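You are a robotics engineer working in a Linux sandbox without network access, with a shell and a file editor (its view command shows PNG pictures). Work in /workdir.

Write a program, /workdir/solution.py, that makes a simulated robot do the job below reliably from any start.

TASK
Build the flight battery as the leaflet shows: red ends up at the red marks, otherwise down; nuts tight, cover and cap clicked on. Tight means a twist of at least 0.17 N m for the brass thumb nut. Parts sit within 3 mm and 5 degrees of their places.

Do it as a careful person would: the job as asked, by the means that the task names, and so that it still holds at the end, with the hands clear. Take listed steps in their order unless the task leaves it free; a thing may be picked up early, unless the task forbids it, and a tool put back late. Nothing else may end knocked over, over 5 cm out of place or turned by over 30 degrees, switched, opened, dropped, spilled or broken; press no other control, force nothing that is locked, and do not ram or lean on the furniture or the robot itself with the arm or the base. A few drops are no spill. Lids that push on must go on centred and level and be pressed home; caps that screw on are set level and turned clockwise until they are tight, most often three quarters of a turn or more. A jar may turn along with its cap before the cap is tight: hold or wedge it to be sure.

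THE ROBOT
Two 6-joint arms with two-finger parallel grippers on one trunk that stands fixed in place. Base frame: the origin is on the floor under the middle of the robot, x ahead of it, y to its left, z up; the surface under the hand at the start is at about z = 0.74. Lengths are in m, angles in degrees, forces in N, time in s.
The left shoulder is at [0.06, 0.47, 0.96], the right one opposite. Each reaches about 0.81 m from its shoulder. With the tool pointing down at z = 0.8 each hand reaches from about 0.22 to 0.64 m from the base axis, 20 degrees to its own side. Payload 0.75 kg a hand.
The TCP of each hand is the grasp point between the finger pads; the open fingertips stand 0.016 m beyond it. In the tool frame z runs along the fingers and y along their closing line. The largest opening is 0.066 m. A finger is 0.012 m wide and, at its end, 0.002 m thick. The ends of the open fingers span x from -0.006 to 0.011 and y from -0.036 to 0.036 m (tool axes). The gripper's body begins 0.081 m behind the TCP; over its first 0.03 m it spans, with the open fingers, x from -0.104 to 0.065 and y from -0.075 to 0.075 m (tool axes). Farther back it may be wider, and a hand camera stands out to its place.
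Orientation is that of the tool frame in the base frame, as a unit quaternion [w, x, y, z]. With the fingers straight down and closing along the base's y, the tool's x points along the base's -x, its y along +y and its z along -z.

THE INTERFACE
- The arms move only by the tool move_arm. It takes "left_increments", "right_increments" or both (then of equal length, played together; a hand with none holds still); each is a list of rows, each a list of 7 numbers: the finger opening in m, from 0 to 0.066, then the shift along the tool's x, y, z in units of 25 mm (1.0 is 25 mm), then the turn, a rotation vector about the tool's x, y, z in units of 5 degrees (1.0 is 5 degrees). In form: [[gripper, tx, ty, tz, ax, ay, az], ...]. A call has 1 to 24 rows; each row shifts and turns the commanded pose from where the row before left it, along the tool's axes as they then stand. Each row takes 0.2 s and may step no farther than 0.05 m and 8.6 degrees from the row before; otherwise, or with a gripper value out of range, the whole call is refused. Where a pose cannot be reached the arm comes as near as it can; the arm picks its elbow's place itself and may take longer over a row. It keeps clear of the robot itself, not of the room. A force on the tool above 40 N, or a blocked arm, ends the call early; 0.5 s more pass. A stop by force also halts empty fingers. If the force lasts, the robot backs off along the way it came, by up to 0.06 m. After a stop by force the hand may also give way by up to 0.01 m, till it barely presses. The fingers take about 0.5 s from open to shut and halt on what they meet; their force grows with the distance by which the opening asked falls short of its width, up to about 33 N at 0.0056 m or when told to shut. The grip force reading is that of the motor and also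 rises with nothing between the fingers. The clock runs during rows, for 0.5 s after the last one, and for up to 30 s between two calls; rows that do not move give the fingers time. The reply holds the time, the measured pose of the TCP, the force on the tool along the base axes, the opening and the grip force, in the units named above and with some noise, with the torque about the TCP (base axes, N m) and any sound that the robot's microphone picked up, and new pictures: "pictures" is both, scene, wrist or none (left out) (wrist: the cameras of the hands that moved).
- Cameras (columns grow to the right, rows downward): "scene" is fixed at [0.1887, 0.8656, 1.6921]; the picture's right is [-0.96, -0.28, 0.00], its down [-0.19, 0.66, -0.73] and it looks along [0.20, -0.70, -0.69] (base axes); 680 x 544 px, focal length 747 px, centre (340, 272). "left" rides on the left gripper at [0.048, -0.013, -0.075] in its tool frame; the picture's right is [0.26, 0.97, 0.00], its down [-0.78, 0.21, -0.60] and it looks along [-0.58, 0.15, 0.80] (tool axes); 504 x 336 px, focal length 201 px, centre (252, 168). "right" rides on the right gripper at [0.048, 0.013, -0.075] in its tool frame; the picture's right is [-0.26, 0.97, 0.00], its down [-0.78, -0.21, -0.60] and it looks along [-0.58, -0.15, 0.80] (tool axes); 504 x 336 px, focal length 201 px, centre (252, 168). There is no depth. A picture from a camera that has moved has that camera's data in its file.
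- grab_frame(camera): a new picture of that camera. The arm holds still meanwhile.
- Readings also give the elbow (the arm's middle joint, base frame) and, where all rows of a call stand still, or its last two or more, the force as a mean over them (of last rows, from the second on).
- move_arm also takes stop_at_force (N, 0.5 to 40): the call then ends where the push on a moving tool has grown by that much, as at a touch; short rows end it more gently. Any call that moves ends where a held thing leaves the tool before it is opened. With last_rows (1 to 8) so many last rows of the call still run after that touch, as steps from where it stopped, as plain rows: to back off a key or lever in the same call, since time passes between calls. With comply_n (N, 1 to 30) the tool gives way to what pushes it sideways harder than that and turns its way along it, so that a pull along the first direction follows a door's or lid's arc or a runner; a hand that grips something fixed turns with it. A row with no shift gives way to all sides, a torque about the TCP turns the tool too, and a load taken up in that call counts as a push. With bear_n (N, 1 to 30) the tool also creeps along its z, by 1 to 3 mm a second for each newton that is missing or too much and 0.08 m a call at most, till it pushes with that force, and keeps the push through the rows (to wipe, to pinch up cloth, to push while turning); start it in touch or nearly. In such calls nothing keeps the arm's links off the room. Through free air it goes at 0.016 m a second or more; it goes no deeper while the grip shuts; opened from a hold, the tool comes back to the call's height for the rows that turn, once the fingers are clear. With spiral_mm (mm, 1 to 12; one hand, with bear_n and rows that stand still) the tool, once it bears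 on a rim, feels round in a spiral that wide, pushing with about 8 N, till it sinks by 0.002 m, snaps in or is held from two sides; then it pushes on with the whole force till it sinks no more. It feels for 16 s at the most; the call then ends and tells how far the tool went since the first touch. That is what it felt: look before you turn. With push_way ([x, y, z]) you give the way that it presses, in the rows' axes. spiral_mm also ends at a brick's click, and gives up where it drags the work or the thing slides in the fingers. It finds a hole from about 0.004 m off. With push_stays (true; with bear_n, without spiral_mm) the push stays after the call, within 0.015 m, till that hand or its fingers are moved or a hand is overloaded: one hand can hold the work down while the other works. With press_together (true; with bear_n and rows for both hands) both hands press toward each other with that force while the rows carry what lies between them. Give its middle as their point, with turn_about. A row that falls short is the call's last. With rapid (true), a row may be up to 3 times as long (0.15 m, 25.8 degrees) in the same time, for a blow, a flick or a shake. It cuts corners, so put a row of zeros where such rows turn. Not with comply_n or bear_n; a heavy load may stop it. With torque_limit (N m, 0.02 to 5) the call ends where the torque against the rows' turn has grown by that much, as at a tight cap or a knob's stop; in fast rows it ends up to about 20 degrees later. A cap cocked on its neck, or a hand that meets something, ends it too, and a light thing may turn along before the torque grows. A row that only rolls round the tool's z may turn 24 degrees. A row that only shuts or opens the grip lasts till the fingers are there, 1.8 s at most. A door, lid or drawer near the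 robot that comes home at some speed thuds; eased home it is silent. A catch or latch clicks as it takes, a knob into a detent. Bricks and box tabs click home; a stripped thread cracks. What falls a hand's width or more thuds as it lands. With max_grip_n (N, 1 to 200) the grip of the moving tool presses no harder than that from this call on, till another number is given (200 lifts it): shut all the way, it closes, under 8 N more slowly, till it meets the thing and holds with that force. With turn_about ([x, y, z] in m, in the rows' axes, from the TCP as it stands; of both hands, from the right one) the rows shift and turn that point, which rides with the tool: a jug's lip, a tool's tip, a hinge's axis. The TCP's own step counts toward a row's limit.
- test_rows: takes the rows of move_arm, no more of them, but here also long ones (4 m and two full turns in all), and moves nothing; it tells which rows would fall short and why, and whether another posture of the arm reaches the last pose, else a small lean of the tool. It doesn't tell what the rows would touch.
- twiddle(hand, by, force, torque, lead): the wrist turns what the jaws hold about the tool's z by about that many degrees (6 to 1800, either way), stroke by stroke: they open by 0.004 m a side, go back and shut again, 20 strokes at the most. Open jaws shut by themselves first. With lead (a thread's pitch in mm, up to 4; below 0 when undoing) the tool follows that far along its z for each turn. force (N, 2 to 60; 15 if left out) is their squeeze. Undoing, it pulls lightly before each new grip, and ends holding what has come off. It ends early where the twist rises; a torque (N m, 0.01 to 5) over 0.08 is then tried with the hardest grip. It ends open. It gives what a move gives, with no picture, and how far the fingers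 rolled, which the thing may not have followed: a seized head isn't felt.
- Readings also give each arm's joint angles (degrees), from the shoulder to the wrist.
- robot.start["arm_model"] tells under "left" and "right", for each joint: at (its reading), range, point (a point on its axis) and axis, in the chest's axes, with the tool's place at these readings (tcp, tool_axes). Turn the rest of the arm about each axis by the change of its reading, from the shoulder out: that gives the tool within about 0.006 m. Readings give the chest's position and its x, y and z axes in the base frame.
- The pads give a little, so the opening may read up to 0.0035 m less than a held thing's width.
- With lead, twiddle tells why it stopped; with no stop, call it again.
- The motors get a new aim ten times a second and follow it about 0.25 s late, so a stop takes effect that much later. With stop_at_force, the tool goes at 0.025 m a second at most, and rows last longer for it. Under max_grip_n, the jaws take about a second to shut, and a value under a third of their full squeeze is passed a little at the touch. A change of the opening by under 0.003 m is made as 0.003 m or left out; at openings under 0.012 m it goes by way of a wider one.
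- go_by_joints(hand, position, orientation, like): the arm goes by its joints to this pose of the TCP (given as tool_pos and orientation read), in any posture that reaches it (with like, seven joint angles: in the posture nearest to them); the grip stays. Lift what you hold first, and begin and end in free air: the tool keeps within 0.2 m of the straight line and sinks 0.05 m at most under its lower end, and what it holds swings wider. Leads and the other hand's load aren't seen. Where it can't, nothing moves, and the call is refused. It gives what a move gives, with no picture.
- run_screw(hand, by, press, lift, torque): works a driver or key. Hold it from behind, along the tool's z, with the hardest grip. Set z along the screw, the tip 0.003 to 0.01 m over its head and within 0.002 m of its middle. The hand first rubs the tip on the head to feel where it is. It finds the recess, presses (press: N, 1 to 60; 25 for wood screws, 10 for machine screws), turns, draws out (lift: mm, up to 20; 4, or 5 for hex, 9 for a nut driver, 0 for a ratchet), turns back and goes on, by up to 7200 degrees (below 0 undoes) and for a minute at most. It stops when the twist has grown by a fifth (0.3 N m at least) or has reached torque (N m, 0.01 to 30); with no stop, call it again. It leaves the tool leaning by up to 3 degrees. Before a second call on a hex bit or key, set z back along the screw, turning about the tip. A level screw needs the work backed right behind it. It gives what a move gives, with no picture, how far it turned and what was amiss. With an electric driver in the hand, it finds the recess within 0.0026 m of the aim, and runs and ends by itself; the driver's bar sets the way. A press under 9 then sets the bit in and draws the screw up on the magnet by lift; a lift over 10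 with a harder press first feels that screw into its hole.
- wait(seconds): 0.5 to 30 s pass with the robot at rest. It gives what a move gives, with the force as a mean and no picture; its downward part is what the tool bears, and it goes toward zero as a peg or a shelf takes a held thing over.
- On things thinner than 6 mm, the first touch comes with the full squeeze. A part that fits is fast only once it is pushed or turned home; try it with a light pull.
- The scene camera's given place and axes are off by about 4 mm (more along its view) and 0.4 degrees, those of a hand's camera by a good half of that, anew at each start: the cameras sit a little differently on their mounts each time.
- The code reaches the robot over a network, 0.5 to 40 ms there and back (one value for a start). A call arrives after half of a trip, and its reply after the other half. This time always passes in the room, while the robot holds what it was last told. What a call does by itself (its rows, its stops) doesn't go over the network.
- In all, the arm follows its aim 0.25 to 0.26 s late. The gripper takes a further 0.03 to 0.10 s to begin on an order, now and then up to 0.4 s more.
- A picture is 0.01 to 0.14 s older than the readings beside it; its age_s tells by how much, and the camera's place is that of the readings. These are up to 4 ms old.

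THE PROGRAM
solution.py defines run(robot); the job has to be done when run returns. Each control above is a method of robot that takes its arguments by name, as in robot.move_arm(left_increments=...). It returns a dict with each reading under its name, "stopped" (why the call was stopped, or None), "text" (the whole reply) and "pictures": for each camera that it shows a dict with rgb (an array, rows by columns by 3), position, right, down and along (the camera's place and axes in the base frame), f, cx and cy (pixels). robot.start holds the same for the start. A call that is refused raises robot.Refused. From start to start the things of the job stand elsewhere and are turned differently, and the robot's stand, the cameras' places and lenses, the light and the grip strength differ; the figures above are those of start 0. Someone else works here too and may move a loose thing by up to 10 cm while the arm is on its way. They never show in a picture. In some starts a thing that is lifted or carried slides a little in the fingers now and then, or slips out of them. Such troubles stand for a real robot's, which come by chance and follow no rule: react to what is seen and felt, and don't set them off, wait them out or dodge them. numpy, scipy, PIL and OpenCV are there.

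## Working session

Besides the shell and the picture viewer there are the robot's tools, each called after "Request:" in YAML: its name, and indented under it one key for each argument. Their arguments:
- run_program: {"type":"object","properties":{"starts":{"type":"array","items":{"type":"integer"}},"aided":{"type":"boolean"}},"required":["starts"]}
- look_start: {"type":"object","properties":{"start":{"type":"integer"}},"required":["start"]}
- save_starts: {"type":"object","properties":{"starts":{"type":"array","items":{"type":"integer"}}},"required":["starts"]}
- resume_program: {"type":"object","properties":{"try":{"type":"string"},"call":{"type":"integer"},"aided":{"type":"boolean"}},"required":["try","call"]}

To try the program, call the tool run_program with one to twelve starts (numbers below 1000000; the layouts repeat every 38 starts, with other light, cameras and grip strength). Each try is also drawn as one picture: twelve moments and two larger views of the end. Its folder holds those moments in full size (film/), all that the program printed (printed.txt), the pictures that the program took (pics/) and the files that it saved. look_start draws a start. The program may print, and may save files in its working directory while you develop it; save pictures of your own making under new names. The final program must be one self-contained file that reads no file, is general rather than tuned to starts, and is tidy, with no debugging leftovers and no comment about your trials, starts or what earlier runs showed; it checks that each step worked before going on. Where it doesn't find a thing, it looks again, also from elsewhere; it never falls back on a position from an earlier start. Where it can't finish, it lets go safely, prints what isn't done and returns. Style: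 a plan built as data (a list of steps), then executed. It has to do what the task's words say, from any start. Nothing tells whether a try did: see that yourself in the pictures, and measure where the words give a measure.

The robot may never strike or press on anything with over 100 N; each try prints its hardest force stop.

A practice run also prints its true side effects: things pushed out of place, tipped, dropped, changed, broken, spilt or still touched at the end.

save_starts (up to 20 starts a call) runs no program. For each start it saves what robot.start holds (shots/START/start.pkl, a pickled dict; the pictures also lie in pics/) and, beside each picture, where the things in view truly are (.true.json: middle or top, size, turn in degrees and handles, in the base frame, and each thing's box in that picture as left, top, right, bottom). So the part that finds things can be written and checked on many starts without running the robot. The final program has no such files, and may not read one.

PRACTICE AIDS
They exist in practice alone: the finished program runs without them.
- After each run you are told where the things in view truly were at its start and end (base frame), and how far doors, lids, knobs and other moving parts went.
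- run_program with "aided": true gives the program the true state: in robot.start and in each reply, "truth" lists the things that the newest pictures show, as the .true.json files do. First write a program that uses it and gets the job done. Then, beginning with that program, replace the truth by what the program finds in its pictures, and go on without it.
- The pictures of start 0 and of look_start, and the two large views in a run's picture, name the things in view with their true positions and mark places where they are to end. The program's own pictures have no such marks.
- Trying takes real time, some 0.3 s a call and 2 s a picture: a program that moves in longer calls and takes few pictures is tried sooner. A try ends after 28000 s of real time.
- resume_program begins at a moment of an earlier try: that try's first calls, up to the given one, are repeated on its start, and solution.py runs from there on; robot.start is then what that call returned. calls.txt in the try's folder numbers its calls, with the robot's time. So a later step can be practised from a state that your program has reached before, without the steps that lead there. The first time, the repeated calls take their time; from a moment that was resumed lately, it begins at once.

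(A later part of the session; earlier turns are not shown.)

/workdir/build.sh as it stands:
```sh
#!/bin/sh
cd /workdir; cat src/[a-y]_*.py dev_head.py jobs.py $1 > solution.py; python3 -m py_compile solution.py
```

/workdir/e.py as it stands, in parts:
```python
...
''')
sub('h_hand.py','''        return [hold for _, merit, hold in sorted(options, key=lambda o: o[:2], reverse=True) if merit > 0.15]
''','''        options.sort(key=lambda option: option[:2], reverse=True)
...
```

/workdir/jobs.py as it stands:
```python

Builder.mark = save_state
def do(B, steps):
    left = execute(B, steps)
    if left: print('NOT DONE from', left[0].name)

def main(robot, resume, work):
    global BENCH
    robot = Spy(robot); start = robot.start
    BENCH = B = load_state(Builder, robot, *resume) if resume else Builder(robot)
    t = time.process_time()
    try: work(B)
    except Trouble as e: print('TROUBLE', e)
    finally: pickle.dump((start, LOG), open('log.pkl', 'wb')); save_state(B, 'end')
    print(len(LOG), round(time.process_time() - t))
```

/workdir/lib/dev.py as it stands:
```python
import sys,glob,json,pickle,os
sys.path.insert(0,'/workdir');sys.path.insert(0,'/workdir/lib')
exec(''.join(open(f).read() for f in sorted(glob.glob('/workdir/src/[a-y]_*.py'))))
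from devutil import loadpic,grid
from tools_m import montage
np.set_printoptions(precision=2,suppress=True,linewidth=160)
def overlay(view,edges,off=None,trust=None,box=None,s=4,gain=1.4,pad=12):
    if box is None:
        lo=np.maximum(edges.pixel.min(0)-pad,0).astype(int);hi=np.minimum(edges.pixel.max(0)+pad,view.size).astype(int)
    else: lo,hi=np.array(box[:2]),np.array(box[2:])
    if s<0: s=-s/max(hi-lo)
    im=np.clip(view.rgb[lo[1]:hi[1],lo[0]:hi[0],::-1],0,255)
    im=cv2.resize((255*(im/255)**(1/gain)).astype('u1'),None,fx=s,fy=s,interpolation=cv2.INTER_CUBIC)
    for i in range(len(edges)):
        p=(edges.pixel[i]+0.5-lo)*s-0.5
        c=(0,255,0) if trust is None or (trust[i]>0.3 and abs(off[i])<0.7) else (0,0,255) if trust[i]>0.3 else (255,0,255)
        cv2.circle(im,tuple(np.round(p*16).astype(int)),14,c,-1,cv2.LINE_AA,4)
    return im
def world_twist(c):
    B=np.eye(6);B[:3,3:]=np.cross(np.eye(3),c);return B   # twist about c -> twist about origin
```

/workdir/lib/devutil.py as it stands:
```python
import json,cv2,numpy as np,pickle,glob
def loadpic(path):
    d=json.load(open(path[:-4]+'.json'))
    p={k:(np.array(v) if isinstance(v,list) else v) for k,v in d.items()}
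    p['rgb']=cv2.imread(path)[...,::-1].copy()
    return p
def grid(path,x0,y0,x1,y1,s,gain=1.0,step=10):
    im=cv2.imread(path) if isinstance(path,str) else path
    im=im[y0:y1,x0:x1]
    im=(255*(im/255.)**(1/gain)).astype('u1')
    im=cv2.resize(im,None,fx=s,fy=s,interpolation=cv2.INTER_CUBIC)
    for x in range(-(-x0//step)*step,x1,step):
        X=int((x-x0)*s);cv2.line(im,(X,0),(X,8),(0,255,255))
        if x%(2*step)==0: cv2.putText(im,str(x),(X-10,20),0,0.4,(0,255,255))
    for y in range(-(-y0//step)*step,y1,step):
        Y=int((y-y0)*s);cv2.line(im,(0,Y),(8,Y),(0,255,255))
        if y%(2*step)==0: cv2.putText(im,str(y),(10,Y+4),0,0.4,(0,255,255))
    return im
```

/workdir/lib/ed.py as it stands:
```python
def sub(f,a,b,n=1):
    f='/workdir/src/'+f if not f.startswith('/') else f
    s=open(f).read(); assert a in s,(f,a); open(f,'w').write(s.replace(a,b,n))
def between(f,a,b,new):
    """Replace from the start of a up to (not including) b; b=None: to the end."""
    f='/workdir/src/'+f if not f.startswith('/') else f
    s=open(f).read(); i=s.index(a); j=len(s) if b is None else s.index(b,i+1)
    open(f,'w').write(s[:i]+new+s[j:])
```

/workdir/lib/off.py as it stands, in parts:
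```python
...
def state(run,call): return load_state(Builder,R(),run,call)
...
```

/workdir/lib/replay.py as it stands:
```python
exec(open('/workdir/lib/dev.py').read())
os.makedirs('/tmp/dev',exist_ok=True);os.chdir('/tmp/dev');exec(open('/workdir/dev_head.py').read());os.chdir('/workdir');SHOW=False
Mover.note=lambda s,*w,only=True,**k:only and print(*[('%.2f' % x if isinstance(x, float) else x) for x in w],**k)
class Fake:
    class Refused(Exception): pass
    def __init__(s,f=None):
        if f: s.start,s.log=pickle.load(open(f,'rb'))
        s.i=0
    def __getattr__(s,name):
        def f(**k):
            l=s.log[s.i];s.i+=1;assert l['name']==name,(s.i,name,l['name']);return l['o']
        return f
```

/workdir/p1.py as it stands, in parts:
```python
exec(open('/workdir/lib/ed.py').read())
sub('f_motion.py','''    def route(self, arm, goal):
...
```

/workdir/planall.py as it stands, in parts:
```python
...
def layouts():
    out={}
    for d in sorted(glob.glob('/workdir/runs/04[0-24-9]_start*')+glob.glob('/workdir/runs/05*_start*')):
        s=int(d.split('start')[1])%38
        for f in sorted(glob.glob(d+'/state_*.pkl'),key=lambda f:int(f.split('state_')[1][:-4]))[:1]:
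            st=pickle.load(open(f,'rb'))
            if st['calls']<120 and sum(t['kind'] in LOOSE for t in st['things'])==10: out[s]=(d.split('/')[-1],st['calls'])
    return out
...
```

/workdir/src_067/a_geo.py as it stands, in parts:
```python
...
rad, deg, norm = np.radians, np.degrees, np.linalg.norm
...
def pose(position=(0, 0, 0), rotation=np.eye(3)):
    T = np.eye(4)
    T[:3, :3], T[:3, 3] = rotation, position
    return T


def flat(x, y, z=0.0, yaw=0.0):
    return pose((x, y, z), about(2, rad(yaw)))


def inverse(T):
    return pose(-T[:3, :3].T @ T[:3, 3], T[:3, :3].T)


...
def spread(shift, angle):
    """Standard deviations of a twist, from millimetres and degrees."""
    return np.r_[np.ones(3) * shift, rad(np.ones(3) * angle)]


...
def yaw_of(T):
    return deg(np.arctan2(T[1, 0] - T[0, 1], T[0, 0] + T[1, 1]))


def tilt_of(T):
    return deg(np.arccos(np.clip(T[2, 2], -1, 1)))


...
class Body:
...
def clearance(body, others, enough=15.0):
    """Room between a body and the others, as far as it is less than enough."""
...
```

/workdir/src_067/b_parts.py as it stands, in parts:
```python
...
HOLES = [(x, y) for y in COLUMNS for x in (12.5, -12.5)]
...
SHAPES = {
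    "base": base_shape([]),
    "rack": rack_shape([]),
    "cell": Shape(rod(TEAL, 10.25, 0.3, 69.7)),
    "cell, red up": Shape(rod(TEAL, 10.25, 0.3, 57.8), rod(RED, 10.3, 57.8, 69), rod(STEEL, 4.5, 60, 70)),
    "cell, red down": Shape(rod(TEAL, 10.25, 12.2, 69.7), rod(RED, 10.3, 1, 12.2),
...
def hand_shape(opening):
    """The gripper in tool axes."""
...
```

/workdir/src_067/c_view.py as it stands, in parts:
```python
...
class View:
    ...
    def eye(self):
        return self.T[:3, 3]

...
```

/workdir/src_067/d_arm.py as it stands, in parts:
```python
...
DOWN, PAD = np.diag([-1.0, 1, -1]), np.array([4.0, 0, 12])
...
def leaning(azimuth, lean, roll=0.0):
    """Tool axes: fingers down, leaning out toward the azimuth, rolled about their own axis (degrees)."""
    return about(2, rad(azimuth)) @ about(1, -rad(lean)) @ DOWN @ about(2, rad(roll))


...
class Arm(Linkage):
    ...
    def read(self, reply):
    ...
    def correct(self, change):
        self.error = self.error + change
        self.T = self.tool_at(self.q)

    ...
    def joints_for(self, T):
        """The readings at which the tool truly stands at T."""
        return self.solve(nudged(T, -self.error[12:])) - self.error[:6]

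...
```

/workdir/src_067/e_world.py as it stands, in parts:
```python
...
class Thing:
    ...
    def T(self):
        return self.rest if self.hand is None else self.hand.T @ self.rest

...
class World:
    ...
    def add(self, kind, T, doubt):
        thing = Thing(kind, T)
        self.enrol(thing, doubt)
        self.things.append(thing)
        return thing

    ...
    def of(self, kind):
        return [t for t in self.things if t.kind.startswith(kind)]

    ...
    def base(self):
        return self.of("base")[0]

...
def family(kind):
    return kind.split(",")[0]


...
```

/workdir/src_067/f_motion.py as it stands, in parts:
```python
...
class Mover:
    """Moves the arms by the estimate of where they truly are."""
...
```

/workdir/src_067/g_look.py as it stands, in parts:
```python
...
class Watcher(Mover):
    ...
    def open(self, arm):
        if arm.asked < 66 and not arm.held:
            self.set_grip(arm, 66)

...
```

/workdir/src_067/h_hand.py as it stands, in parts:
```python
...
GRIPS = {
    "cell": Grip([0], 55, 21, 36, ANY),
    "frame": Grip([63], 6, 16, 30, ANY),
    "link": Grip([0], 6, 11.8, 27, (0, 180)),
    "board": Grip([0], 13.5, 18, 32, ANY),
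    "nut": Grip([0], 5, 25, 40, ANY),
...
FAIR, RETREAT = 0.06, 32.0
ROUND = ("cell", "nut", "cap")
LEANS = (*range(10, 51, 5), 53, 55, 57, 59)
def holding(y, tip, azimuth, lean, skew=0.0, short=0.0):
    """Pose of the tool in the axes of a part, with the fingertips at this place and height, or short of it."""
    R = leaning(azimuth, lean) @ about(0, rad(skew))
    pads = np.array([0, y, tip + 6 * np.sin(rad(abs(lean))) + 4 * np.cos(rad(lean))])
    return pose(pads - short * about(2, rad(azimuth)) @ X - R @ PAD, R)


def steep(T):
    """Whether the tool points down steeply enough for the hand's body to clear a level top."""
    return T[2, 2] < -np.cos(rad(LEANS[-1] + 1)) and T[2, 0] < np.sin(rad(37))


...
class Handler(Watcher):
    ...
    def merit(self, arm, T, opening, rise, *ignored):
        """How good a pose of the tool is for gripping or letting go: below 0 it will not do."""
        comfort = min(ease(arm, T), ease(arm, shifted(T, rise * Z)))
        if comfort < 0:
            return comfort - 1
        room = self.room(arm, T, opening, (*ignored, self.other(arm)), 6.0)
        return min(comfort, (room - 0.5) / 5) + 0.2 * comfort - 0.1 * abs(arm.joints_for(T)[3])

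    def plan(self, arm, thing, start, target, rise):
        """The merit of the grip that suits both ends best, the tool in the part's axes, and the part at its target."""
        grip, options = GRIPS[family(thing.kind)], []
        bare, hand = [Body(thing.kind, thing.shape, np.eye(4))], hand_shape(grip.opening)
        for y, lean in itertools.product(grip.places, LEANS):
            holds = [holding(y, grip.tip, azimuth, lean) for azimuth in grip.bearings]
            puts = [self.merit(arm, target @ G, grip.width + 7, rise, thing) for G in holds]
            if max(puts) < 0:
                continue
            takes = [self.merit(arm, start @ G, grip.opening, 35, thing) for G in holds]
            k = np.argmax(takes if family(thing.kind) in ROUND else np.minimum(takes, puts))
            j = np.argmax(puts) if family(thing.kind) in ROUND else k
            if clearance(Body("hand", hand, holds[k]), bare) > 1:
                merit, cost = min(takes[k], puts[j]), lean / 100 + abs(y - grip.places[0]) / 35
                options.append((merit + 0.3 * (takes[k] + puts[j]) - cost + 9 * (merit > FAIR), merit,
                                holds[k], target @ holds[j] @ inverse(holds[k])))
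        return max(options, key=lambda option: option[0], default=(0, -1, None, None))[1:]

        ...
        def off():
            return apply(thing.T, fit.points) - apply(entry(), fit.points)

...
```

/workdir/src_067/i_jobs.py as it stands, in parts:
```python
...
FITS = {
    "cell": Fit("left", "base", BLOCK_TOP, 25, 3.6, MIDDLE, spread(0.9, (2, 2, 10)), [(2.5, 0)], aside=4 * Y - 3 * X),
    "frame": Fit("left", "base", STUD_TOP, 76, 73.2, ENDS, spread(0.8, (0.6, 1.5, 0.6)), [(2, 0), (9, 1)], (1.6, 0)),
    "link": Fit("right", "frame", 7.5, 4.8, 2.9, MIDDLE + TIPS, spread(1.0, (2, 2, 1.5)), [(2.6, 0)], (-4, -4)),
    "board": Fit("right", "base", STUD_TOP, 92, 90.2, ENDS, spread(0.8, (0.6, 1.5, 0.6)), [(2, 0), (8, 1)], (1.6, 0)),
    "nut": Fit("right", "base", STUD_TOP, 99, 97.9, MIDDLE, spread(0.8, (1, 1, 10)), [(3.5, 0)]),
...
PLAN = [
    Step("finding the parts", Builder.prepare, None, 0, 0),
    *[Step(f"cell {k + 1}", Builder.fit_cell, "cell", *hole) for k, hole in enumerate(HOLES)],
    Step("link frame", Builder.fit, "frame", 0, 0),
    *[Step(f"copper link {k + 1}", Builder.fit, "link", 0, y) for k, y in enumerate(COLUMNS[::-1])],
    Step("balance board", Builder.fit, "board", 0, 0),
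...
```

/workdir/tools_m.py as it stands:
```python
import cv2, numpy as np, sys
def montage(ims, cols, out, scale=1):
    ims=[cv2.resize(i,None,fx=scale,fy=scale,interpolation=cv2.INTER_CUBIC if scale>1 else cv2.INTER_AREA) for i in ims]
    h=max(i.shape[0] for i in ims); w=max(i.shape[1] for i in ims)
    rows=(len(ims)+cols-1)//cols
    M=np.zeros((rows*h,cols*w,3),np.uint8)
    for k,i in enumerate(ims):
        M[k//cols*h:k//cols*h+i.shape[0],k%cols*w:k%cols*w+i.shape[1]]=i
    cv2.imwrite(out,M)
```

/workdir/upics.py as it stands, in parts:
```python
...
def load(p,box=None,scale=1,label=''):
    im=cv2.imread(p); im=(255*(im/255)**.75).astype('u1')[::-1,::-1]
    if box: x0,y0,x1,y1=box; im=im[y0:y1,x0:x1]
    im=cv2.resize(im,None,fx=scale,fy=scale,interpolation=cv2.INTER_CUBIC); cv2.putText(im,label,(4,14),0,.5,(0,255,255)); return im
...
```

```bash
cd /workdir && cat > fr3.py <<'EOF'
exec(open('/workdir/lib/off.py').read())
B=state('062_start258',271); arm=B.left; W=B.world; Mover.note=lambda *a,**k:None
frame=W.of('frame')[0]; rack=W.of('rack')[0]
fit=FITS['frame']; target=W.base.T@flat(0,0,fit.release)
grip=GRIPS['frame']; bare, hand = [Body('frame', frame.shape, np.eye(4))], hand_shape(grip.opening)
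print(frame.T[:3,3], B.plan(arm,frame,frame.T,target,40)[0])
for lean in LEANS:
    holds=[holding(63,grip.tip,a,lean) for a in grip.bearings]
    puts=[B.merit(arm,target@G,grip.width+7,40,frame) for G in holds]
    takes=[B.merit(arm,frame.T@G,grip.opening,35,frame) for G in holds]
    cl=[clearance(Body('hand',hand,G),bare) for G in holds]
    print(lean,[(a,round(p,2),round(t,2),round(c,1)) for a,p,t,c in zip(grip.bearings,puts,takes,cl) if p>0])
EOF
OMP_NUM_THREADS=1 python3 fr3.py 2>&1 | cut -c1-900 | head -40; grep -n "choose frame\|^[0-9]* hold" runs/062_start258/notes.txt | head -14
```

```text
[624.01 245.24 739.97] -1
10 []
15 []
20 []
25 []
30 [(-60, np.float64(0.13), np.float64(1.14), np.float64(0.8)), (-48, np.float64(0.57), np.float64(1.14), np.float64(-0.1)), (-36, np.float64(0.63), np.float64(1.15), np.float64(-0.6)), (-24, np.float64(0.38), np.float64(1.16), np.float64(-1.6))]
35 [(-72, np.float64(0.32), np.float64(0.94), np.float64(2.9)), (-60, np.float64(1.01), np.float64(0.95), np.float64(1.0)), (-48, np.float64(1.19), np.float64(0.95), np.float64(-0.1)), (-36, np.float64(1.19), np.float64(1.12), np.float64(-1.0)), (-24, np.float64(1.17), np.float64(0.84), np.float64(-1.6)), (-12, np.float64(0.69), np.float64(0.45), np.float64(-1.6))]
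40 [(-72, np.float64(0.99), np.float64(-0.83), np.float64(3.0)), (-60, np.float64(1.16), np.float64(-0.81), np.float64(0.9)), (-48, np.float64(1.18), np.float64(-0.82), np.float64(-0.1)), (-36, np.float64(1.19), np.float64(-0.83), np.float64(-1.3)), (-24, np.float64(1.16), np.float64(0.45), np.float64(-1.6)), (-12, np.float64(1.14), np.float64(-1.14), np.float64(-1.6)), (0, np.float64(0.44), np.float64(0.03), np.float64(-1.1))]
45 [(-84, np.float64(0.44), np.float64(-2.76), np.float64(3.0)), (-72, np.float64(1.13), np.float64(-2.66), np.float64(2.9)), (-60, np.float64(1.14), np.float64(-2.63), np.float64(0.8)), (-48, np.float64(1.17), np.float64(-2.65), np.float64(-0.1)), (-36, np.float64(1.09), np.float64(-2.67), np.float64(-1.6)), (-24, np.float64(1.14), np.float64(0.39), np.float64(-1.6)), (-12, np.float64(1.13), np.float64(-1.27), np.float64(-1.6)), (0, np.float64(0.85), np.float64(-0.11), np.float64(-1.1))]
50 [(-84, np.float64(0.63), np.float64(-4.64), np.float64(3.0)), (-72, np.float64(1.11), np.float64(-4.53), np.float64(2.5)), (-60, np.float64(1.11), np.float64(-4.49), np.float64(0.7)), (-48, np.float64(0.58), np.float64(-4.51), np.float64(-0.1)), (-36, np.float64(0.37), np.float64(-4.54), np.float64(-1.6)), (-24, np.float64(1.03), np.float64(-1.51), np.float64(-1.6)), (-12, np.float64(1.11), np.float64(-1.13), np.float64(-1.6)), (0, np.float64(0.96), np.float64(0.14), np.float64(-1.1))]
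53 [(-84, np.float64(0.67), np.float64(-5.79), np.float64(3.0)), (-72, np.float64(1.1), np.float64(-5.67), np.float64(2.4)), (-60, np.float64(1.09), np.float64(-5.62), np.float64(0.6)), (-48, np.float64(0.26), np.float64(-5.64), np.float64(-0.1)), (-24, np.float64(0.81), np.float64(-3.19), np.float64(-1.6)), (-12, np.float64(1.09), np.float64(-1.39), np.float64(-1.5)), (0, np.float64(0.99), np.float64(0.09), np.float64(-1.1)), (12, np.float64(0.03), np.float64(0.94), np.float64(-1.4))]
55 [(-84, np.float64(0.69), np.float64(-1.06), np.float64(3.0)), (-72, np.float64(1.09), np.float64(-6.44), np.float64(2.2)), (-60, np.float64(1.08), np.float64(-6.37), np.float64(0.6)), (-48, np.float64(0.11), np.float64(-6.4), np.float64(-0.3)), (-24, np.float64(0.71), np.float64(-4.09), np.float64(-1.6)), (-12, np.float64(1.08), np.float64(-1.5), np.float64(-1.5)), (0, np.float64(1.0), np.float64(0.01), np.float64(-1.1)), (12, np.float64(0.07), np.float64(0.82), np.float64(-1.5))]
57 [(-84, np.float64(0.69), np.float64(-1.13), np.float64(3.0)), (-72, np.float64(1.08), np.float64(-7.2), np.float64(2.3)), (-60, np.float64(1.07), np.float64(-7.13), np.float64(0.6)), (-48, np.float64(0.05), np.float64(-7.16), np.float64(-0.5)), (-24, np.float64(0.67), np.float64(-4.99), np.float64(-1.6)), (-12, np.float64(1.07), np.float64(-1.58), np.float64(-1.4)), (0, np.float64(1.0), np.float64(-0.06), np.float64(-1.1)), (12, np.float64(0.09), np.float64(0.72), np.float64(-1.5))]
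59 [(-84, np.float64(0.68), np.float64(-1.21), np.float64(3.0)), (-72, np.float64(1.07), np.float64(-7.97), np.float64(2.4)), (-60, np.float64(1.05), np.float64(-7.9), np.float64(0.6)), (-48, np.float64(0.05), np.float64(-7.92), np.float64(-0.7)), (-24, np.float64(0.68), np.float64(-5.89), np.float64(-1.6)), (-12, np.float64(1.06), np.float64(-1.64), np.float64(-1.4)), (0, np.float64(0.99), np.float64(-0.1), np.float64(-1.1)), (12, np.float64(0.09), np.float64(0.63), np.float64(-1.6))]
34:31 hold 0.45 [ 0.   0.  62.2] 59.00
57:59 hold 0.76 [ 0.   0.  62.2] 53.00
83:90 hold 0.76 [ 0.    0.   62.21] 55.00
115:128 hold 1.10 [ 0.    0.   62.17] 50.00
139:158 hold 0.85 [ 0.   0.  62.2] 53.00
160:183 hold 1.14 [ 0.    0.   62.07] 45.00
183:211 hold 1.13 [ 0.    0.   62.07] 45.00
208:242 hold 1.13 [ 0.    0.   62.07] 45.00
230:271 choose frame -1
244:292 hold 1.08 [ 0.   63.   13.07] 45.00
270:325 hold 0.42 [ 0.    0.   13.17] 50.00
292:356 hold 0.52 [ 0.    0.   13.07] 45.00
317:388 hold 0.52 [ 0.    0.   13.07] 45.00
339:418 hold 0.50 [ 0.    0.   13.17] 50.00
```

```bash
cd /workdir && cat planall.py; cat lib/replay.py; cat lib/ed.py; ls shots | wc -l; grep -h "choose frame\|choose board" runs/0[4-6]*/notes.txt | awk '{print $3,$4}' | sort | uniq -c | sort -k2,2 -k3,3n | head -70
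```

```text
"""Plans links, board, nuts, cover and cap for recorded layouts without the robot."""
exec(open('/workdir/lib/off.py').read())
import multiprocessing as mp
Mover.note=lambda *a,**k:None
def layouts():
    out={}
    for d in sorted(glob.glob('/workdir/runs/04[0-24-9]_start*')+glob.glob('/workdir/runs/05*_start*')):
        s=int(d.split('start')[1])%38
        for f in sorted(glob.glob(d+'/state_*.pkl'),key=lambda f:int(f.split('state_')[1][:-4]))[:1]:
            st=pickle.load(open(f,'rb'))
            if st['calls']<120 and sum(t['kind'] in LOOSE for t in st['things'])==10: out[s]=(d.split('/')[-1],st['calls'])
    return out
def dry(B):
    W=B.world; out=[]
    for a in B.arms:
        a.q=a.joints_for(pose((330,330*a.sign,980),leaning(-27*a.sign,5))); a.correct(0.0)
    for h in HOLES: W.add('cell',W.base.T@flat(*h,3.6),spread(1,1)).placed=True
    def take(arm,thing,hold,lift=0): arm.t=thing; out.append('[%s %s l%d'%(arm.side[0],thing.kind,tilt_of(hold@pose(rotation=DOWN))))
    def set_down(arm,spot,h=0): out.append('>%d,%d]'%tuple(spot[:2,3])); arm.t.rest=spot
    B.take,B.set_down,B.watch=take,set_down,lambda *a:None
    for step in PLAN:
        if step.skill is Builder.fit:
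            fit=FITS[step.kind]; arm=getattr(B,fit.side); sup=W.of(fit.on)[0]
            try:
                thing,hold,final=B.choose(arm,step.kind,sup.T@flat(step.x,step.y,fit.release)@pose(rotation=about(0,-rad(fit.tilts[1]))),max(32,fit.entry-fit.release+11))
                m=B.plan(arm,thing,thing.T,sup.T@flat(step.x,step.y,fit.release)@pose(rotation=about(0,-rad(fit.tilts[1]))),max(32,fit.entry-fit.release+11))[0]
                out.append('%s %.2f/%d'%(step.kind[:2],m,round(tilt_of(hold@pose(rotation=DOWN)))))
            except Trouble as e:
                out.append('FAIL %s'%e); thing=[t for t in W.of(step.kind) if not t.placed][0]
            thing.rest=sup.T@flat(step.x,step.y,fit.seat if step.kind!='nut' else 92); thing.placed=True
    return ' '.join(out)
def one(a):
    s,(run,call)=a
    return '%2d %s'%(s,dry(state(run,call)))
if __name__=='__main__':
    L=sorted(layouts().items())
    if len(sys.argv)>1: L=[l for l in L if str(l[0]) in sys.argv[1:]]
    with mp.Pool(os.cpu_count()) as p:
        for r in p.imap(one,L): print(r,flush=True)
exec(open('/workdir/lib/dev.py').read())
os.makedirs('/tmp/dev',exist_ok=True);os.chdir('/tmp/dev');exec(open('/workdir/dev_head.py').read());os.chdir('/workdir');SHOW=False
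Mover.note=lambda s,*w,only=True,**k:only and print(*[('%.2f' % x if isinstance(x, float) else x) for x in w],**k)
class Fake:
    class Refused(Exception): pass
    def __init__(s,f=None):
        if f: s.start,s.log=pickle.load(open(f,'rb'))
        s.i=0
    def __getattr__(s,name):
        def f(**k):
            l=s.log[s.i];s.i+=1;assert l['name']==name,(s.i,name,l['name']);return l['o']
        return f
def sub(f,a,b,n=1):
    f='/workdir/src/'+f if not f.startswith('/') else f
    s=open(f).read(); assert a in s,(f,a); open(f,'w').write(s.replace(a,b,n))
def between(f,a,b,new):
    """Replace from the start of a up to (not including) b; b=None: to the end."""
    f='/workdir/src/'+f if not f.startswith('/') else f
    s=open(f).read(); i=s.index(a); j=len(s) if b is None else s.index(b,i+1)
    open(f,'w').write(s[:i]+new+s[j:])
40
      1 board 1.04
      1 board 1.05
      2 board 1.06
      2 board 1.07
      9 board 1.08
     11 board 1.09
     29 board 1.10
     27 board 1.11
      1 board 1.12
      1 board 1.13
      2 board 1.18
      3 board 1.19
      1 frame -1.54
      1 frame -1.17
     54 frame -1
      1 frame 0.07
      1 frame 0.73
      1 frame 0.77
      1 frame 0.80
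      1 frame 0.85
      1 frame 0.87
      1 frame 0.90
      1 frame 0.91
      1 frame 0.94
      3 frame 1.05
      2 frame 1.07
      4 frame 1.09
      4 frame 1.10
      6 frame 1.11
      5 frame 1.12
      2 frame 1.13
```

```bash
cd /workdir && cat > upto_frame.py <<'EOF'
def run(robot): main(robot, None, lambda B: do(B, PLAN[:10]))
EOF
./build.sh upto_frame.py
```

```text
(no output)
```

Request:
run_program:
  starts: [270]
  aided: true

```text
start 270: the program ran to its end; ended at 538 s after 333 calls; force stops 0; side effects: none; picture: runs/068_start270/film.png
truly, at the start (base frame, m): round cell middle [0.424, 0.241, 0.781], turned 61.0 degrees; round cell middle [0.468, 0.217, 0.781], turned 61.0 degrees; round cell middle [0.4, 0.197, 0.781], turned 61.0 degrees; round cell middle [0.444, 0.173, 0.781], turned 61.0 degrees; round cell middle [0.376, 0.153, 0.781], turned 61.0 degrees; round cell middle [0.42, 0.13, 0.781], turned 61.0 degrees; round cell middle [0.352, 0.11, 0.781], turned 61.0 degrees; round cell middle [0.396, 0.086, 0.781], turned 61.0 degrees; link frame middle [0.635, 0.26, 0.748], turned -91.0 degrees; copper link middle [0.425, -0.078, 0.746], turned -95.0 degrees; copper link middle [0.384, -0.121, 0.746], turned -61.0 degrees; copper link middle [0.455, -0.222, 0.746], turned -103.0 degrees; copper link middle [0.381, -0.33, 0.746], turned -59.0 degrees; balance board middle [0.548, -0.242, 0.756], turned -91.0 degrees; brass thumb nut middle [0.467, -0.383, 0.747], turned -100.0 degrees; brass thumb nut middle [0.616, -0.375, 0.747], turned -90.0 degrees
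truly, at the end (base frame, m): round cell middle [0.586, -0.068, 0.786], turned 148.0 degrees; round cell middle [0.587, -0.018, 0.786], turned 174.0 degrees; round cell middle [0.562, -0.067, 0.786], turned 145.0 degrees; round cell middle [0.562, 0.007, 0.786], turned -162.0 degrees; round cell middle [0.587, -0.043, 0.786], turned -30.0 degrees; round cell middle [0.562, -0.018, 0.786], turned 162.0 degrees; round cell middle [0.563, -0.043, 0.786], turned -54.0 degrees; round cell middle [0.587, 0.008, 0.786], turned 162.0 degrees; link frame middle [0.574, -0.03, 0.829], turned -90.0 degrees; copper link middle [0.425, -0.078, 0.746], turned -95.0 degrees; copper link middle [0.384, -0.121, 0.746], turned -61.0 degrees; copper link middle [0.455, -0.222, 0.746], turned -103.0 degrees; copper link middle [0.381, -0.33, 0.746], turned -59.0 degrees; balance board middle [0.548, -0.242, 0.756], turned -91.0 degrees; brass thumb nut middle [0.467, -0.383, 0.747], turned -100.0 degrees; brass thumb nut middle [0.616, -0.375, 0.747], turned -90.0 degrees
333 57
```

```bash
cd /workdir && cp v/final_067.py solution.py; d=$(ls -d runs/*_start270 | tail -1); echo $d; grep -n "STATE cell 8" $d/notes.txt; awk '/STATE cell 8/{f=1} f' $d/notes.txt | cut -c1-260 | head -90
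```

```text
runs/068_start270
232:283 STATE cell 8
283 STATE cell 8
283 choose frame -1
283 fetch frame left 0.63
283 to [610. 210. 740.] -1.54
288 seen 0.99 [641.13 256.58 740.15]
290 settle 0 -11.78 290 [ 2.79 -0.46  0.   -0.17 -1.04 -0.32]
291 settle 1 -8.39 291 [ 1.23 -0.09  0.   -0.15 -0.52  0.13]
292 dipped [ -3.83   0.31 -12.08]
293 settle 0 -1.11 293 [ 1.45  0.04 -1.11 -0.01 -0.57  0.  ]
294 settle 1 -1.16 294 [-1.34  0.3  -1.16  0.01  0.27  0.08]
295 at grip 0.72 [ 1.28 -0.3   1.17 -0.   -0.   -0.  ]
296 shut 14.10 [ 1.17 -0.3   1.17 -0.   -0.   -0.  ]
299 frame 1.00 [True, True] 0.67 0.72 [-3.02 -0.34  0.53] [ 0.39 -0.1   0.38]
301 lower [ 0.76 -0.42  0.83] [-0.23  0.04  0.01]
303 hold 1.11 [ 0.   63.   12.92] 40.00
306 seen 0.94 [610.93 209.82 740.12]
308 settle 0 -9.85 308 [ 4.08 -1.42  0.   -0.38 -0.96  0.05]
309 settle 1 -11.53 309 [-0.44  0.22  0.   -0.01  0.35 -0.12]
310 dipped [ 0.2  -0.82 -7.71]
311 settle 0 -0.23 311 [ 0.02  0.16 -0.23 -0.1   0.33  0.09]
312 at grip 0.96 [ 0.11 -0.35  0.13  0.   -0.01 -0.  ]
313 shut 14.20 [ 0.61 -0.33  0.04 -0.   -0.01 -0.  ]
314 STATE lifted
316 post [486.09 -60.03 892.15] [400.5  -77.03 912.4 ] 0.89 0.92
319 watch left base 0.86; 319 watch right base 0.93; 319 frame 1.00 [True, True] 0.84 0.91 [-0.24 -0.36 -0.48] [ 0.42 -0.11  0.28]
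322 watch left base 0.83; 322 watch right base 0.92; 322 frame 0.00 [True, True] 0.81 0.97 [ 0.01 -0.1   0.17] [0.07 0.02 0.11]
322 settle 0 -9.87 322 [ 0.11 -0.46  0.   -0.19  0.04  0.32]
323 feel [-0.94  0.79 -7.5 ] [ 0.03  0.14 -0.14]
324 feel [-0.8   0.83 -8.31] [ 0.11  0.26 -0.1 ]
325 feel [  0.11   1.4  -12.37] [ 0.58  0.13 -0.37]
327 watch left base 0.79; 327 watch right base 0.92; 327 frame 1.00 [True, True] 0.64 0.80 [ 0.13 -0.15  0.2 ] [0.12 0.08 0.2 ]
327 depths 2 [  0.34   0.89 -12.3   -0.99   0.87 -13.68]
328 lower [-0.26  0.83  9.61] [0.06 0.37 0.18]
329 lower [-0.37  0.18 -0.73] [ 0.12  0.11 -0.03]
329 STATE lowered
333 seated frame [True, True] 0.75 0.72 [-0.23 -0.07  0.23 -0.51 -0.07  0.31] [-0.04  0.22 -0.12]
333 STATE link frame
333 STATE end
```

```bash
cd /workdir && cat > fr4.py <<'EOF'
"""Frame and board grips over the recorded layouts."""
exec(open('/workdir/planall.py').read().split("def one")[0])
def one(a):
    s,(run,call)=a
    B=state(run,call); W=B.world; out=[]
    for t in W.of('cell'): W.things.remove(t)
    for r in W.of('rack'): r.shape=SHAPES['rack']
    for a in B.arms:
        a.q=a.joints_for(pose((330,330*a.sign,980),leaning(-27*a.sign,5))); a.correct(0.0)
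    for h in HOLES: W.add('cell',W.base.T@flat(*h,3.6),spread(1,1)).placed=True
    for kind in ('frame','board'):
        fit=FITS[kind]; arm=getattr(B,fit.side); thing=W.of(kind)[0]; target=W.base.T@flat(0,0,fit.release)
        m,h,_=B.plan(arm,thing,thing.T,target,max(32,fit.entry-fit.release+11))
        out.append('%s %d,%d,%d: %.2f'%(kind,*thing.T[:2,3],yaw_of(thing.T),m))
        if h is not None: out.append('l%d a%d take %.2f put %.2f'%(round(tilt_of(h@pose(rotation=DOWN))),round(deg(np.arctan2(h[1,2],h[0,2]))),B.merit(arm,thing.T@h,GRIPS[kind].opening,35,thing),B.merit(arm,target@h,GRIPS[kind].width+7,40,thing)))
        thing.rest=W.base.T@flat(0,0,fit.seat); thing.placed=True
    return '%2d %s'%(s,' '.join(out))
if __name__=='__main__':
    with mp.Pool(os.cpu_count()) as p:
        for r in p.imap(one,sorted(layouts().items())): print(r,flush=True)
EOF
export OMP_NUM_THREADS=1; python3 fr4.py > v/fr4_before.txt 2>&1
python3 - <<'EOF'
exec(open('/workdir/lib/ed.py').read())
sub('h_hand.py','''def steep(T):''','''def straddles(thing, hold):
    """Whether the open fingers get to this hold without touching the part."""
    hand = Body("hand", hand_shape(GRIPS[family(thing.kind)].opening), hold)
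    return clearance(hand, [Body(thing.kind, thing.shape, np.eye(4))]) > 1


def steep(T):''')
between('h_hand.py','''        bare, hand = [Body(thing.kind, thing.shape, np.eye(4))], hand_shape(grip.opening)''','''        return max(options, key=lambda option: option[0], default=(0, -1''','''        for y, lean in itertools.product(grip.places, LEANS):
            holds = [holding(y, grip.tip, azimuth, lean) for azimuth in grip.bearings]
            holds = [G for G in holds if straddles(thing, G)]
            puts = [self.merit(arm, target @ G, grip.width + 7, rise, thing) for G in holds]
            if max(puts, default=-1) < 0:
                continue
            takes = [self.merit(arm, start @ G, grip.opening, 35, thing) for G in holds]
            k = np.argmax(takes if family(thing.kind) in ROUND else np.minimum(takes, puts))
            j = np.argmax(puts) if family(thing.kind) in ROUND else k
            merit, cost = min(takes[k], puts[j]), lean / 100 + abs(y - grip.places[0]) / 35
            options.append((merit + 0.3 * (takes[k] + puts[j]) - cost + 9 * (merit > FAIR), merit,
                            holds[k], target @ holds[j] @ inverse(holds[k])))
''')
EOF
python3 fr4.py > v/fr4_after.txt 2>&1; paste -d'\n' v/fr4_before.txt v/fr4_after.txt | cut -c1-170
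```

```text
Traceback (most recent call last):
Traceback (most recent call last):
  File "/workdir/fr4.py", line 20, in <module>
  File "/workdir/fr4.py", line 20, in <module>
    for r in p.imap(one,sorted(layouts().items())): print(r,flush=True)
  File "<string>", line 10, in layouts
  File "<string>", line 10, in layouts
EOFError: Ran out of input
EOFError: Ran out of input
```

```bash
cd /workdir && cat lib/dev.py | head; find runs -name 'state_*.pkl' -size 0 | head -3; sed -i 's/            st=pickle.load(open(f,.rb.))/            if not os.path.getsize(f): continue\n&/' planall.py; export OMP_NUM_THREADS=1; python3 fr4.py > v/fr4_after.txt 2>&1; mv src src_new; cp -r src_067 src; python3 fr4.py > v/fr4_before.txt 2>&1; rm -r src; mv src_new src; paste -d'\n' v/fr4_before.txt v/fr4_after.txt | cut -c1-170
```

```text
import sys,glob,json,pickle,os
sys.path.insert(0,'/workdir');sys.path.insert(0,'/workdir/lib')
exec(''.join(open(f).read() for f in sorted(glob.glob('/workdir/src/[a-y]_*.py'))))
from devutil import loadpic,grid
from tools_m import montage
np.set_printoptions(precision=2,suppress=True,linewidth=160)
def overlay(view,edges,off=None,trust=None,box=None,s=4,gain=1.4,pad=12):
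    if box is None:
        lo=np.maximum(edges.pixel.min(0)-pad,0).astype(int);hi=np.minimum(edges.pixel.max(0)+pad,view.size).astype(int)
    else: lo,hi=np.array(box[:2]),np.array(box[2:])
Traceback (most recent call last):
Traceback (most recent call last):
  File "/workdir/fr4.py", line 20, in <module>
  File "/workdir/fr4.py", line 20, in <module>
    for r in p.imap(one,sorted(layouts().items())): print(r,flush=True)
  File "<string>", line 11, in layouts
  File "<string>", line 11, in layouts
EOFError: Ran out of input
EOFError: Ran out of input
```

```bash
cd /workdir && python3 - <<'EOF'
import glob,pickle,os
for d in sorted(glob.glob('/workdir/runs/04[0-24-9]_start*')+glob.glob('/workdir/runs/05*_start*')):
    for f in sorted(glob.glob(d+'/state_*.pkl'),key=lambda f:int(f.split('state_')[1][:-4]))[:1]:
        try: pickle.load(open(f,'rb'))
        except Exception as e: print(f,os.path.getsize(f),repr(e))
EOF
sed -n 5,14p planall.py; df -h /workdir | tail -1
```

```text
/workdir/runs/055_start2/state_39.pkl 434168 EOFError('Ran out of input')
/workdir/runs/055_start30/state_41.pkl 434168 EOFError('Ran out of input')
/workdir/runs/055_start4/state_43.pkl 434168 EOFError('Ran out of input')
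/workdir/runs/055_start9/state_47.pkl 434168 EOFError('Ran out of input')
def layouts():
    out={}
    for d in sorted(glob.glob('/workdir/runs/04[0-24-9]_start*')+glob.glob('/workdir/runs/05*_start*')):
        s=int(d.split('start')[1])%38
        for f in sorted(glob.glob(d+'/state_*.pkl'),key=lambda f:int(f.split('state_')[1][:-4]))[:1]:
            if not os.path.getsize(f): continue
            st=pickle.load(open(f,'rb'))
            if st['calls']<120 and sum(t['kind'] in LOOSE for t in st['things'])==10: out[s]=(d.split('/')[-1],st['calls'])
    return out
def dry(B):
/dev/vda        252G   29G   53G  36% /
```

```bash
cd /workdir && python3 - <<'EOF'
s=open('planall.py').read()
s=s.replace("""            if not os.path.getsize(f): continue
            st=pickle.load(open(f,'rb'))
""","""            try: st=pickle.load(open(f,'rb'))
            except EOFError: continue
""").replace("glob.glob('/workdir/runs/05*_start*')","glob.glob('/workdir/runs/0[56]*_start*')")
open('planall.py','w').write(s)
EOF
export OMP_NUM_THREADS=1; python3 fr4.py > v/fr4_after.txt 2>&1; mv src src_new; cp -r src_067 src; python3 fr4.py > v/fr4_before.txt 2>&1; rm -r src; mv src_new src; paste -d'\n' v/fr4_before.txt v/fr4_after.txt | cut -c1-150
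```

```text
 0 frame 655,263,-6: -1.00 board 561,-253,5: 1.11 l35 a60 take 1.11 put 1.07
 0 frame 655,263,-6: 0.33 l35 a-72 take 0.33 put 0.95 board 561,-253,5: 1.11 l35 a60 take 1.11 put 1.07
 1 frame 637,234,10: 1.10 l40 a-72 take 1.10 put 1.14 board 552,-254,-2: 1.10 l35 a60 take 1.10 put 1.16
 1 frame 637,234,10: 1.07 l35 a-72 take 1.12 put 1.07 board 552,-254,-2: 1.10 l35 a60 take 1.10 put 1.16
 2 frame 555,230,18: 0.79 l35 a-72 take 0.79 put 1.10 board 559,-247,-3: 1.10 l35 a60 take 1.10 put 1.16
 2 frame 555,230,18: 1.03 l45 a-72 take 1.03 put 1.13 board 559,-247,-3: 1.10 l35 a60 take 1.10 put 1.16
 3 frame 602,264,-14: -1.52 l59 a-84 take -1.52 put 1.04 board 564,-260,0: 1.11 l35 a60 take 1.11 put 1.17
 3 frame 602,264,-14: 0.93 l35 a-72 take 0.93 put 0.99 board 564,-260,0: 1.11 l35 a60 take 1.11 put 1.17
 4 frame 641,256,-1: -1.00 board 551,-245,0: 1.10 l35 a60 take 1.10 put 1.17
 4 frame 641,256,-1: 0.71 l35 a-72 take 0.95 put 0.71 board 551,-245,0: 1.10 l35 a60 take 1.10 put 1.17
 5 frame 669,210,0: -1.00 board 549,-269,-4: 1.09 l40 a72 take 1.09 put 1.14
 5 frame 669,210,0: 0.44 l40 a-72 take 0.44 put 1.14 board 549,-269,-4: 1.09 l40 a72 take 1.09 put 1.14
 6 frame 635,193,0: 1.11 l40 a-72 take 1.11 put 1.14 board 544,-247,3: 1.10 l35 a60 take 1.10 put 1.17
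 6 frame 635,193,0: 1.11 l40 a-72 take 1.11 put 1.14 board 544,-247,3: 1.10 l35 a60 take 1.10 put 1.17
 7 frame 643,178,-10: -1.00 board 552,-240,3: 1.10 l35 a60 take 1.12 put 1.04
 7 frame 643,178,-10: 0.01 l40 a-72 take 0.01 put 1.14 board 552,-240,3: 1.10 l35 a60 take 1.12 put 1.04
 8 frame 580,200,16: 1.07 l45 a-84 take 1.07 put 1.10 board 541,-250,2: 1.09 l35 a60 take 1.09 put 1.16
 8 frame 580,200,16: 1.07 l45 a-84 take 1.07 put 1.10 board 541,-250,2: 1.09 l35 a60 take 1.09 put 1.16
 9 frame 602,193,-8: 1.11 l40 a-72 take 1.11 put 1.14 board 543,-232,-5: 1.08 l40 a72 take 1.08 put 1.14
 9 frame 602,193,-8: 1.11 l40 a-72 take 1.11 put 1.14 board 543,-232,-5: 1.08 l40 a72 take 1.08 put 1.14
10 frame 606,173,-1: 1.11 l40 a-72 take 1.11 put 1.14 board 542,-270,3: 1.10 l35 a60 take 1.10 put 1.16
10 frame 606,173,-1: 1.11 l40 a-72 take 1.11 put 1.14 board 542,-270,3: 1.10 l35 a60 take 1.10 put 1.16
11 frame 589,262,-30: -1.00 board 566,-261,0: 1.11 l35 a60 take 1.11 put 1.17
11 frame 589,262,-30: 0.24 l30 a-72 take 0.24 put 0.31 board 566,-261,0: 1.11 l35 a60 take 1.11 put 1.17
12 frame 654,228,14: 1.12 l35 a-72 take 1.12 put 1.15 board 542,-241,0: 1.10 l35 a60 take 1.10 put 1.15
12 frame 654,228,14: 1.12 l35 a-72 take 1.12 put 1.15 board 542,-241,0: 1.10 l35 a60 take 1.10 put 1.15
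13 frame 596,274,34: -1.00 board 569,-262,-3: 1.10 l35 a60 take 1.10 put 1.17
13 frame 596,274,34: 0.41 l30 a-72 take 0.42 put 0.41 board 569,-262,-3: 1.10 l35 a60 take 1.10 put 1.17
14 frame 534,190,21: 0.95 l50 a-84 take 1.03 put 0.95 board 559,-247,0: 1.11 l35 a60 take 1.11 put 1.17
14 frame 534,190,21: 0.95 l50 a-84 take 1.03 put 0.95 board 559,-247,0: 1.11 l35 a60 take 1.11 put 1.17
15 frame 586,259,-33: -1.00 board 552,-249,-5: 1.08 l40 a72 take 1.08 put 1.14
15 frame 586,259,-33: 0.10 l30 a-72 take 0.10 put 0.32 board 552,-249,-5: 1.08 l40 a72 take 1.08 put 1.14
16 frame 659,200,2: 0.76 l53 a-72 take 0.76 put 1.09 board 581,-259,0: 1.08 l30 a48 take 1.08 put 1.04
16 frame 659,200,2: 0.89 l40 a-72 take 0.89 put 1.14 board 581,-259,0: 1.08 l30 a48 take 1.08 put 1.04
17 frame 644,195,-8: -1.00 board 564,-252,-7: 1.10 l35 a60 take 1.10 put 1.04
17 frame 644,195,-8: 0.27 l40 a-72 take 0.27 put 1.15 board 564,-252,-7: 1.10 l35 a60 take 1.10 put 1.04
18 frame 611,220,1: 1.12 l35 a-72 take 1.12 put 1.15 board 544,-263,-2: 1.05 l35 a60 take 1.05 put 1.17
18 frame 611,220,1: 1.12 l35 a-72 take 1.12 put 1.15 board 544,-263,-2: 1.05 l35 a60 take 1.05 put 1.17
19 frame 595,199,-28: -1.00 board 560,-247,0: 1.11 l35 a60 take 1.11 put 1.17
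19 frame 595,199,-28: -1.12 l35 a-72 take -1.12 put 0.71 board 560,-247,0: 1.11 l35 a60 take 1.11 put 1.17
20 frame 659,222,1: -1.17 l57 a-84 take -1.17 put 1.07 board 548,-265,2: 1.10 l35 a60 take 1.10 put 1.17
20 frame 659,222,1: 0.76 l40 a-72 take 0.76 put 1.14 board 548,-265,2: 1.10 l35 a60 take 1.10 put 1.17
21 frame 657,236,-7: -1.00 board 553,-240,-2: 1.09 l40 a72 take 1.09 put 1.14
21 frame 657,236,-7: 0.14 l35 a-72 take 0.14 put 0.63 board 553,-240,-2: 1.09 l40 a72 take 1.09 put 1.14
22 frame 637,208,3: 1.13 l35 a-72 take 1.13 put 1.15 board 549,-251,-7: 1.06 l35 a72 take 1.10 put 1.00
22 frame 637,208,3: 1.13 l35 a-72 take 1.13 put 1.15 board 549,-251,-7: 1.06 l35 a72 take 1.10 put 1.00
23 frame 639,197,-13: -1.00 board 553,-253,5: 1.11 l35 a60 take 1.11 put 1.17
23 frame 639,197,-13: -1.06 l35 a-72 take -1.06 put 1.13 board 553,-253,5: 1.11 l35 a60 take 1.11 put 1.17
24 frame 607,255,16: -1.00 board 554,-268,-1: 1.11 l35 a60 take 1.11 put 1.18
24 frame 607,255,16: 0.81 l35 a-72 take 0.96 put 0.81 board 554,-268,-1: 1.11 l35 a60 take 1.11 put 1.18
25 frame 621,254,-33: -1.00 board 556,-243,0: 1.11 l35 a60 take 1.11 put 1.17
25 frame 621,254,-33: -1.77 l30 a84 take 0.34 put -1.77 board 556,-243,0: 1.11 l35 a60 take 1.11 put 1.17
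26 frame 628,178,-1: 0.89 l53 a-72 take 0.89 put 1.10 board 553,-240,-9: 1.09 l40 a72 take 1.09 put 1.15
26 frame 628,178,-1: 1.07 l40 a-72 take 1.07 put 1.15 board 553,-240,-9: 1.09 l40 a72 take 1.09 put 1.15
27 frame 614,223,10: 1.09 l40 a-72 take 1.09 put 1.13 board 555,-239,-3: 1.11 l35 a60 take 1.11 put 1.07
27 frame 614,223,10: 1.09 l40 a-72 take 1.09 put 1.13 board 555,-239,-3: 1.11 l35 a60 take 1.11 put 1.07
29 frame 563,179,-9: 1.12 l35 a-72 take 1.12 put 1.15 board 537,-226,0: 1.09 l40 a72 take 1.09 put 1.15
29 frame 563,179,-9: 1.12 l35 a-72 take 1.12 put 1.15 board 537,-226,0: 1.09 l40 a72 take 1.09 put 1.15
30 frame 624,245,-7: -1.00 board 593,-241,-1: 1.13 l35 a60 take 1.13 put 1.18
30 frame 624,245,-7: 0.27 l35 a-72 take 0.93 put 0.27 board 593,-241,-1: 1.13 l35 a60 take 1.13 put 1.18
35 frame 607,183,8: 1.10 l40 a-72 take 1.10 put 1.14 board 568,-262,-7: 1.08 l40 a72 take 1.08 put 1.14
35 frame 607,183,8: 1.10 l40 a-72 take 1.10 put 1.14 board 568,-262,-7: 1.08 l40 a72 take 1.08 put 1.14
```

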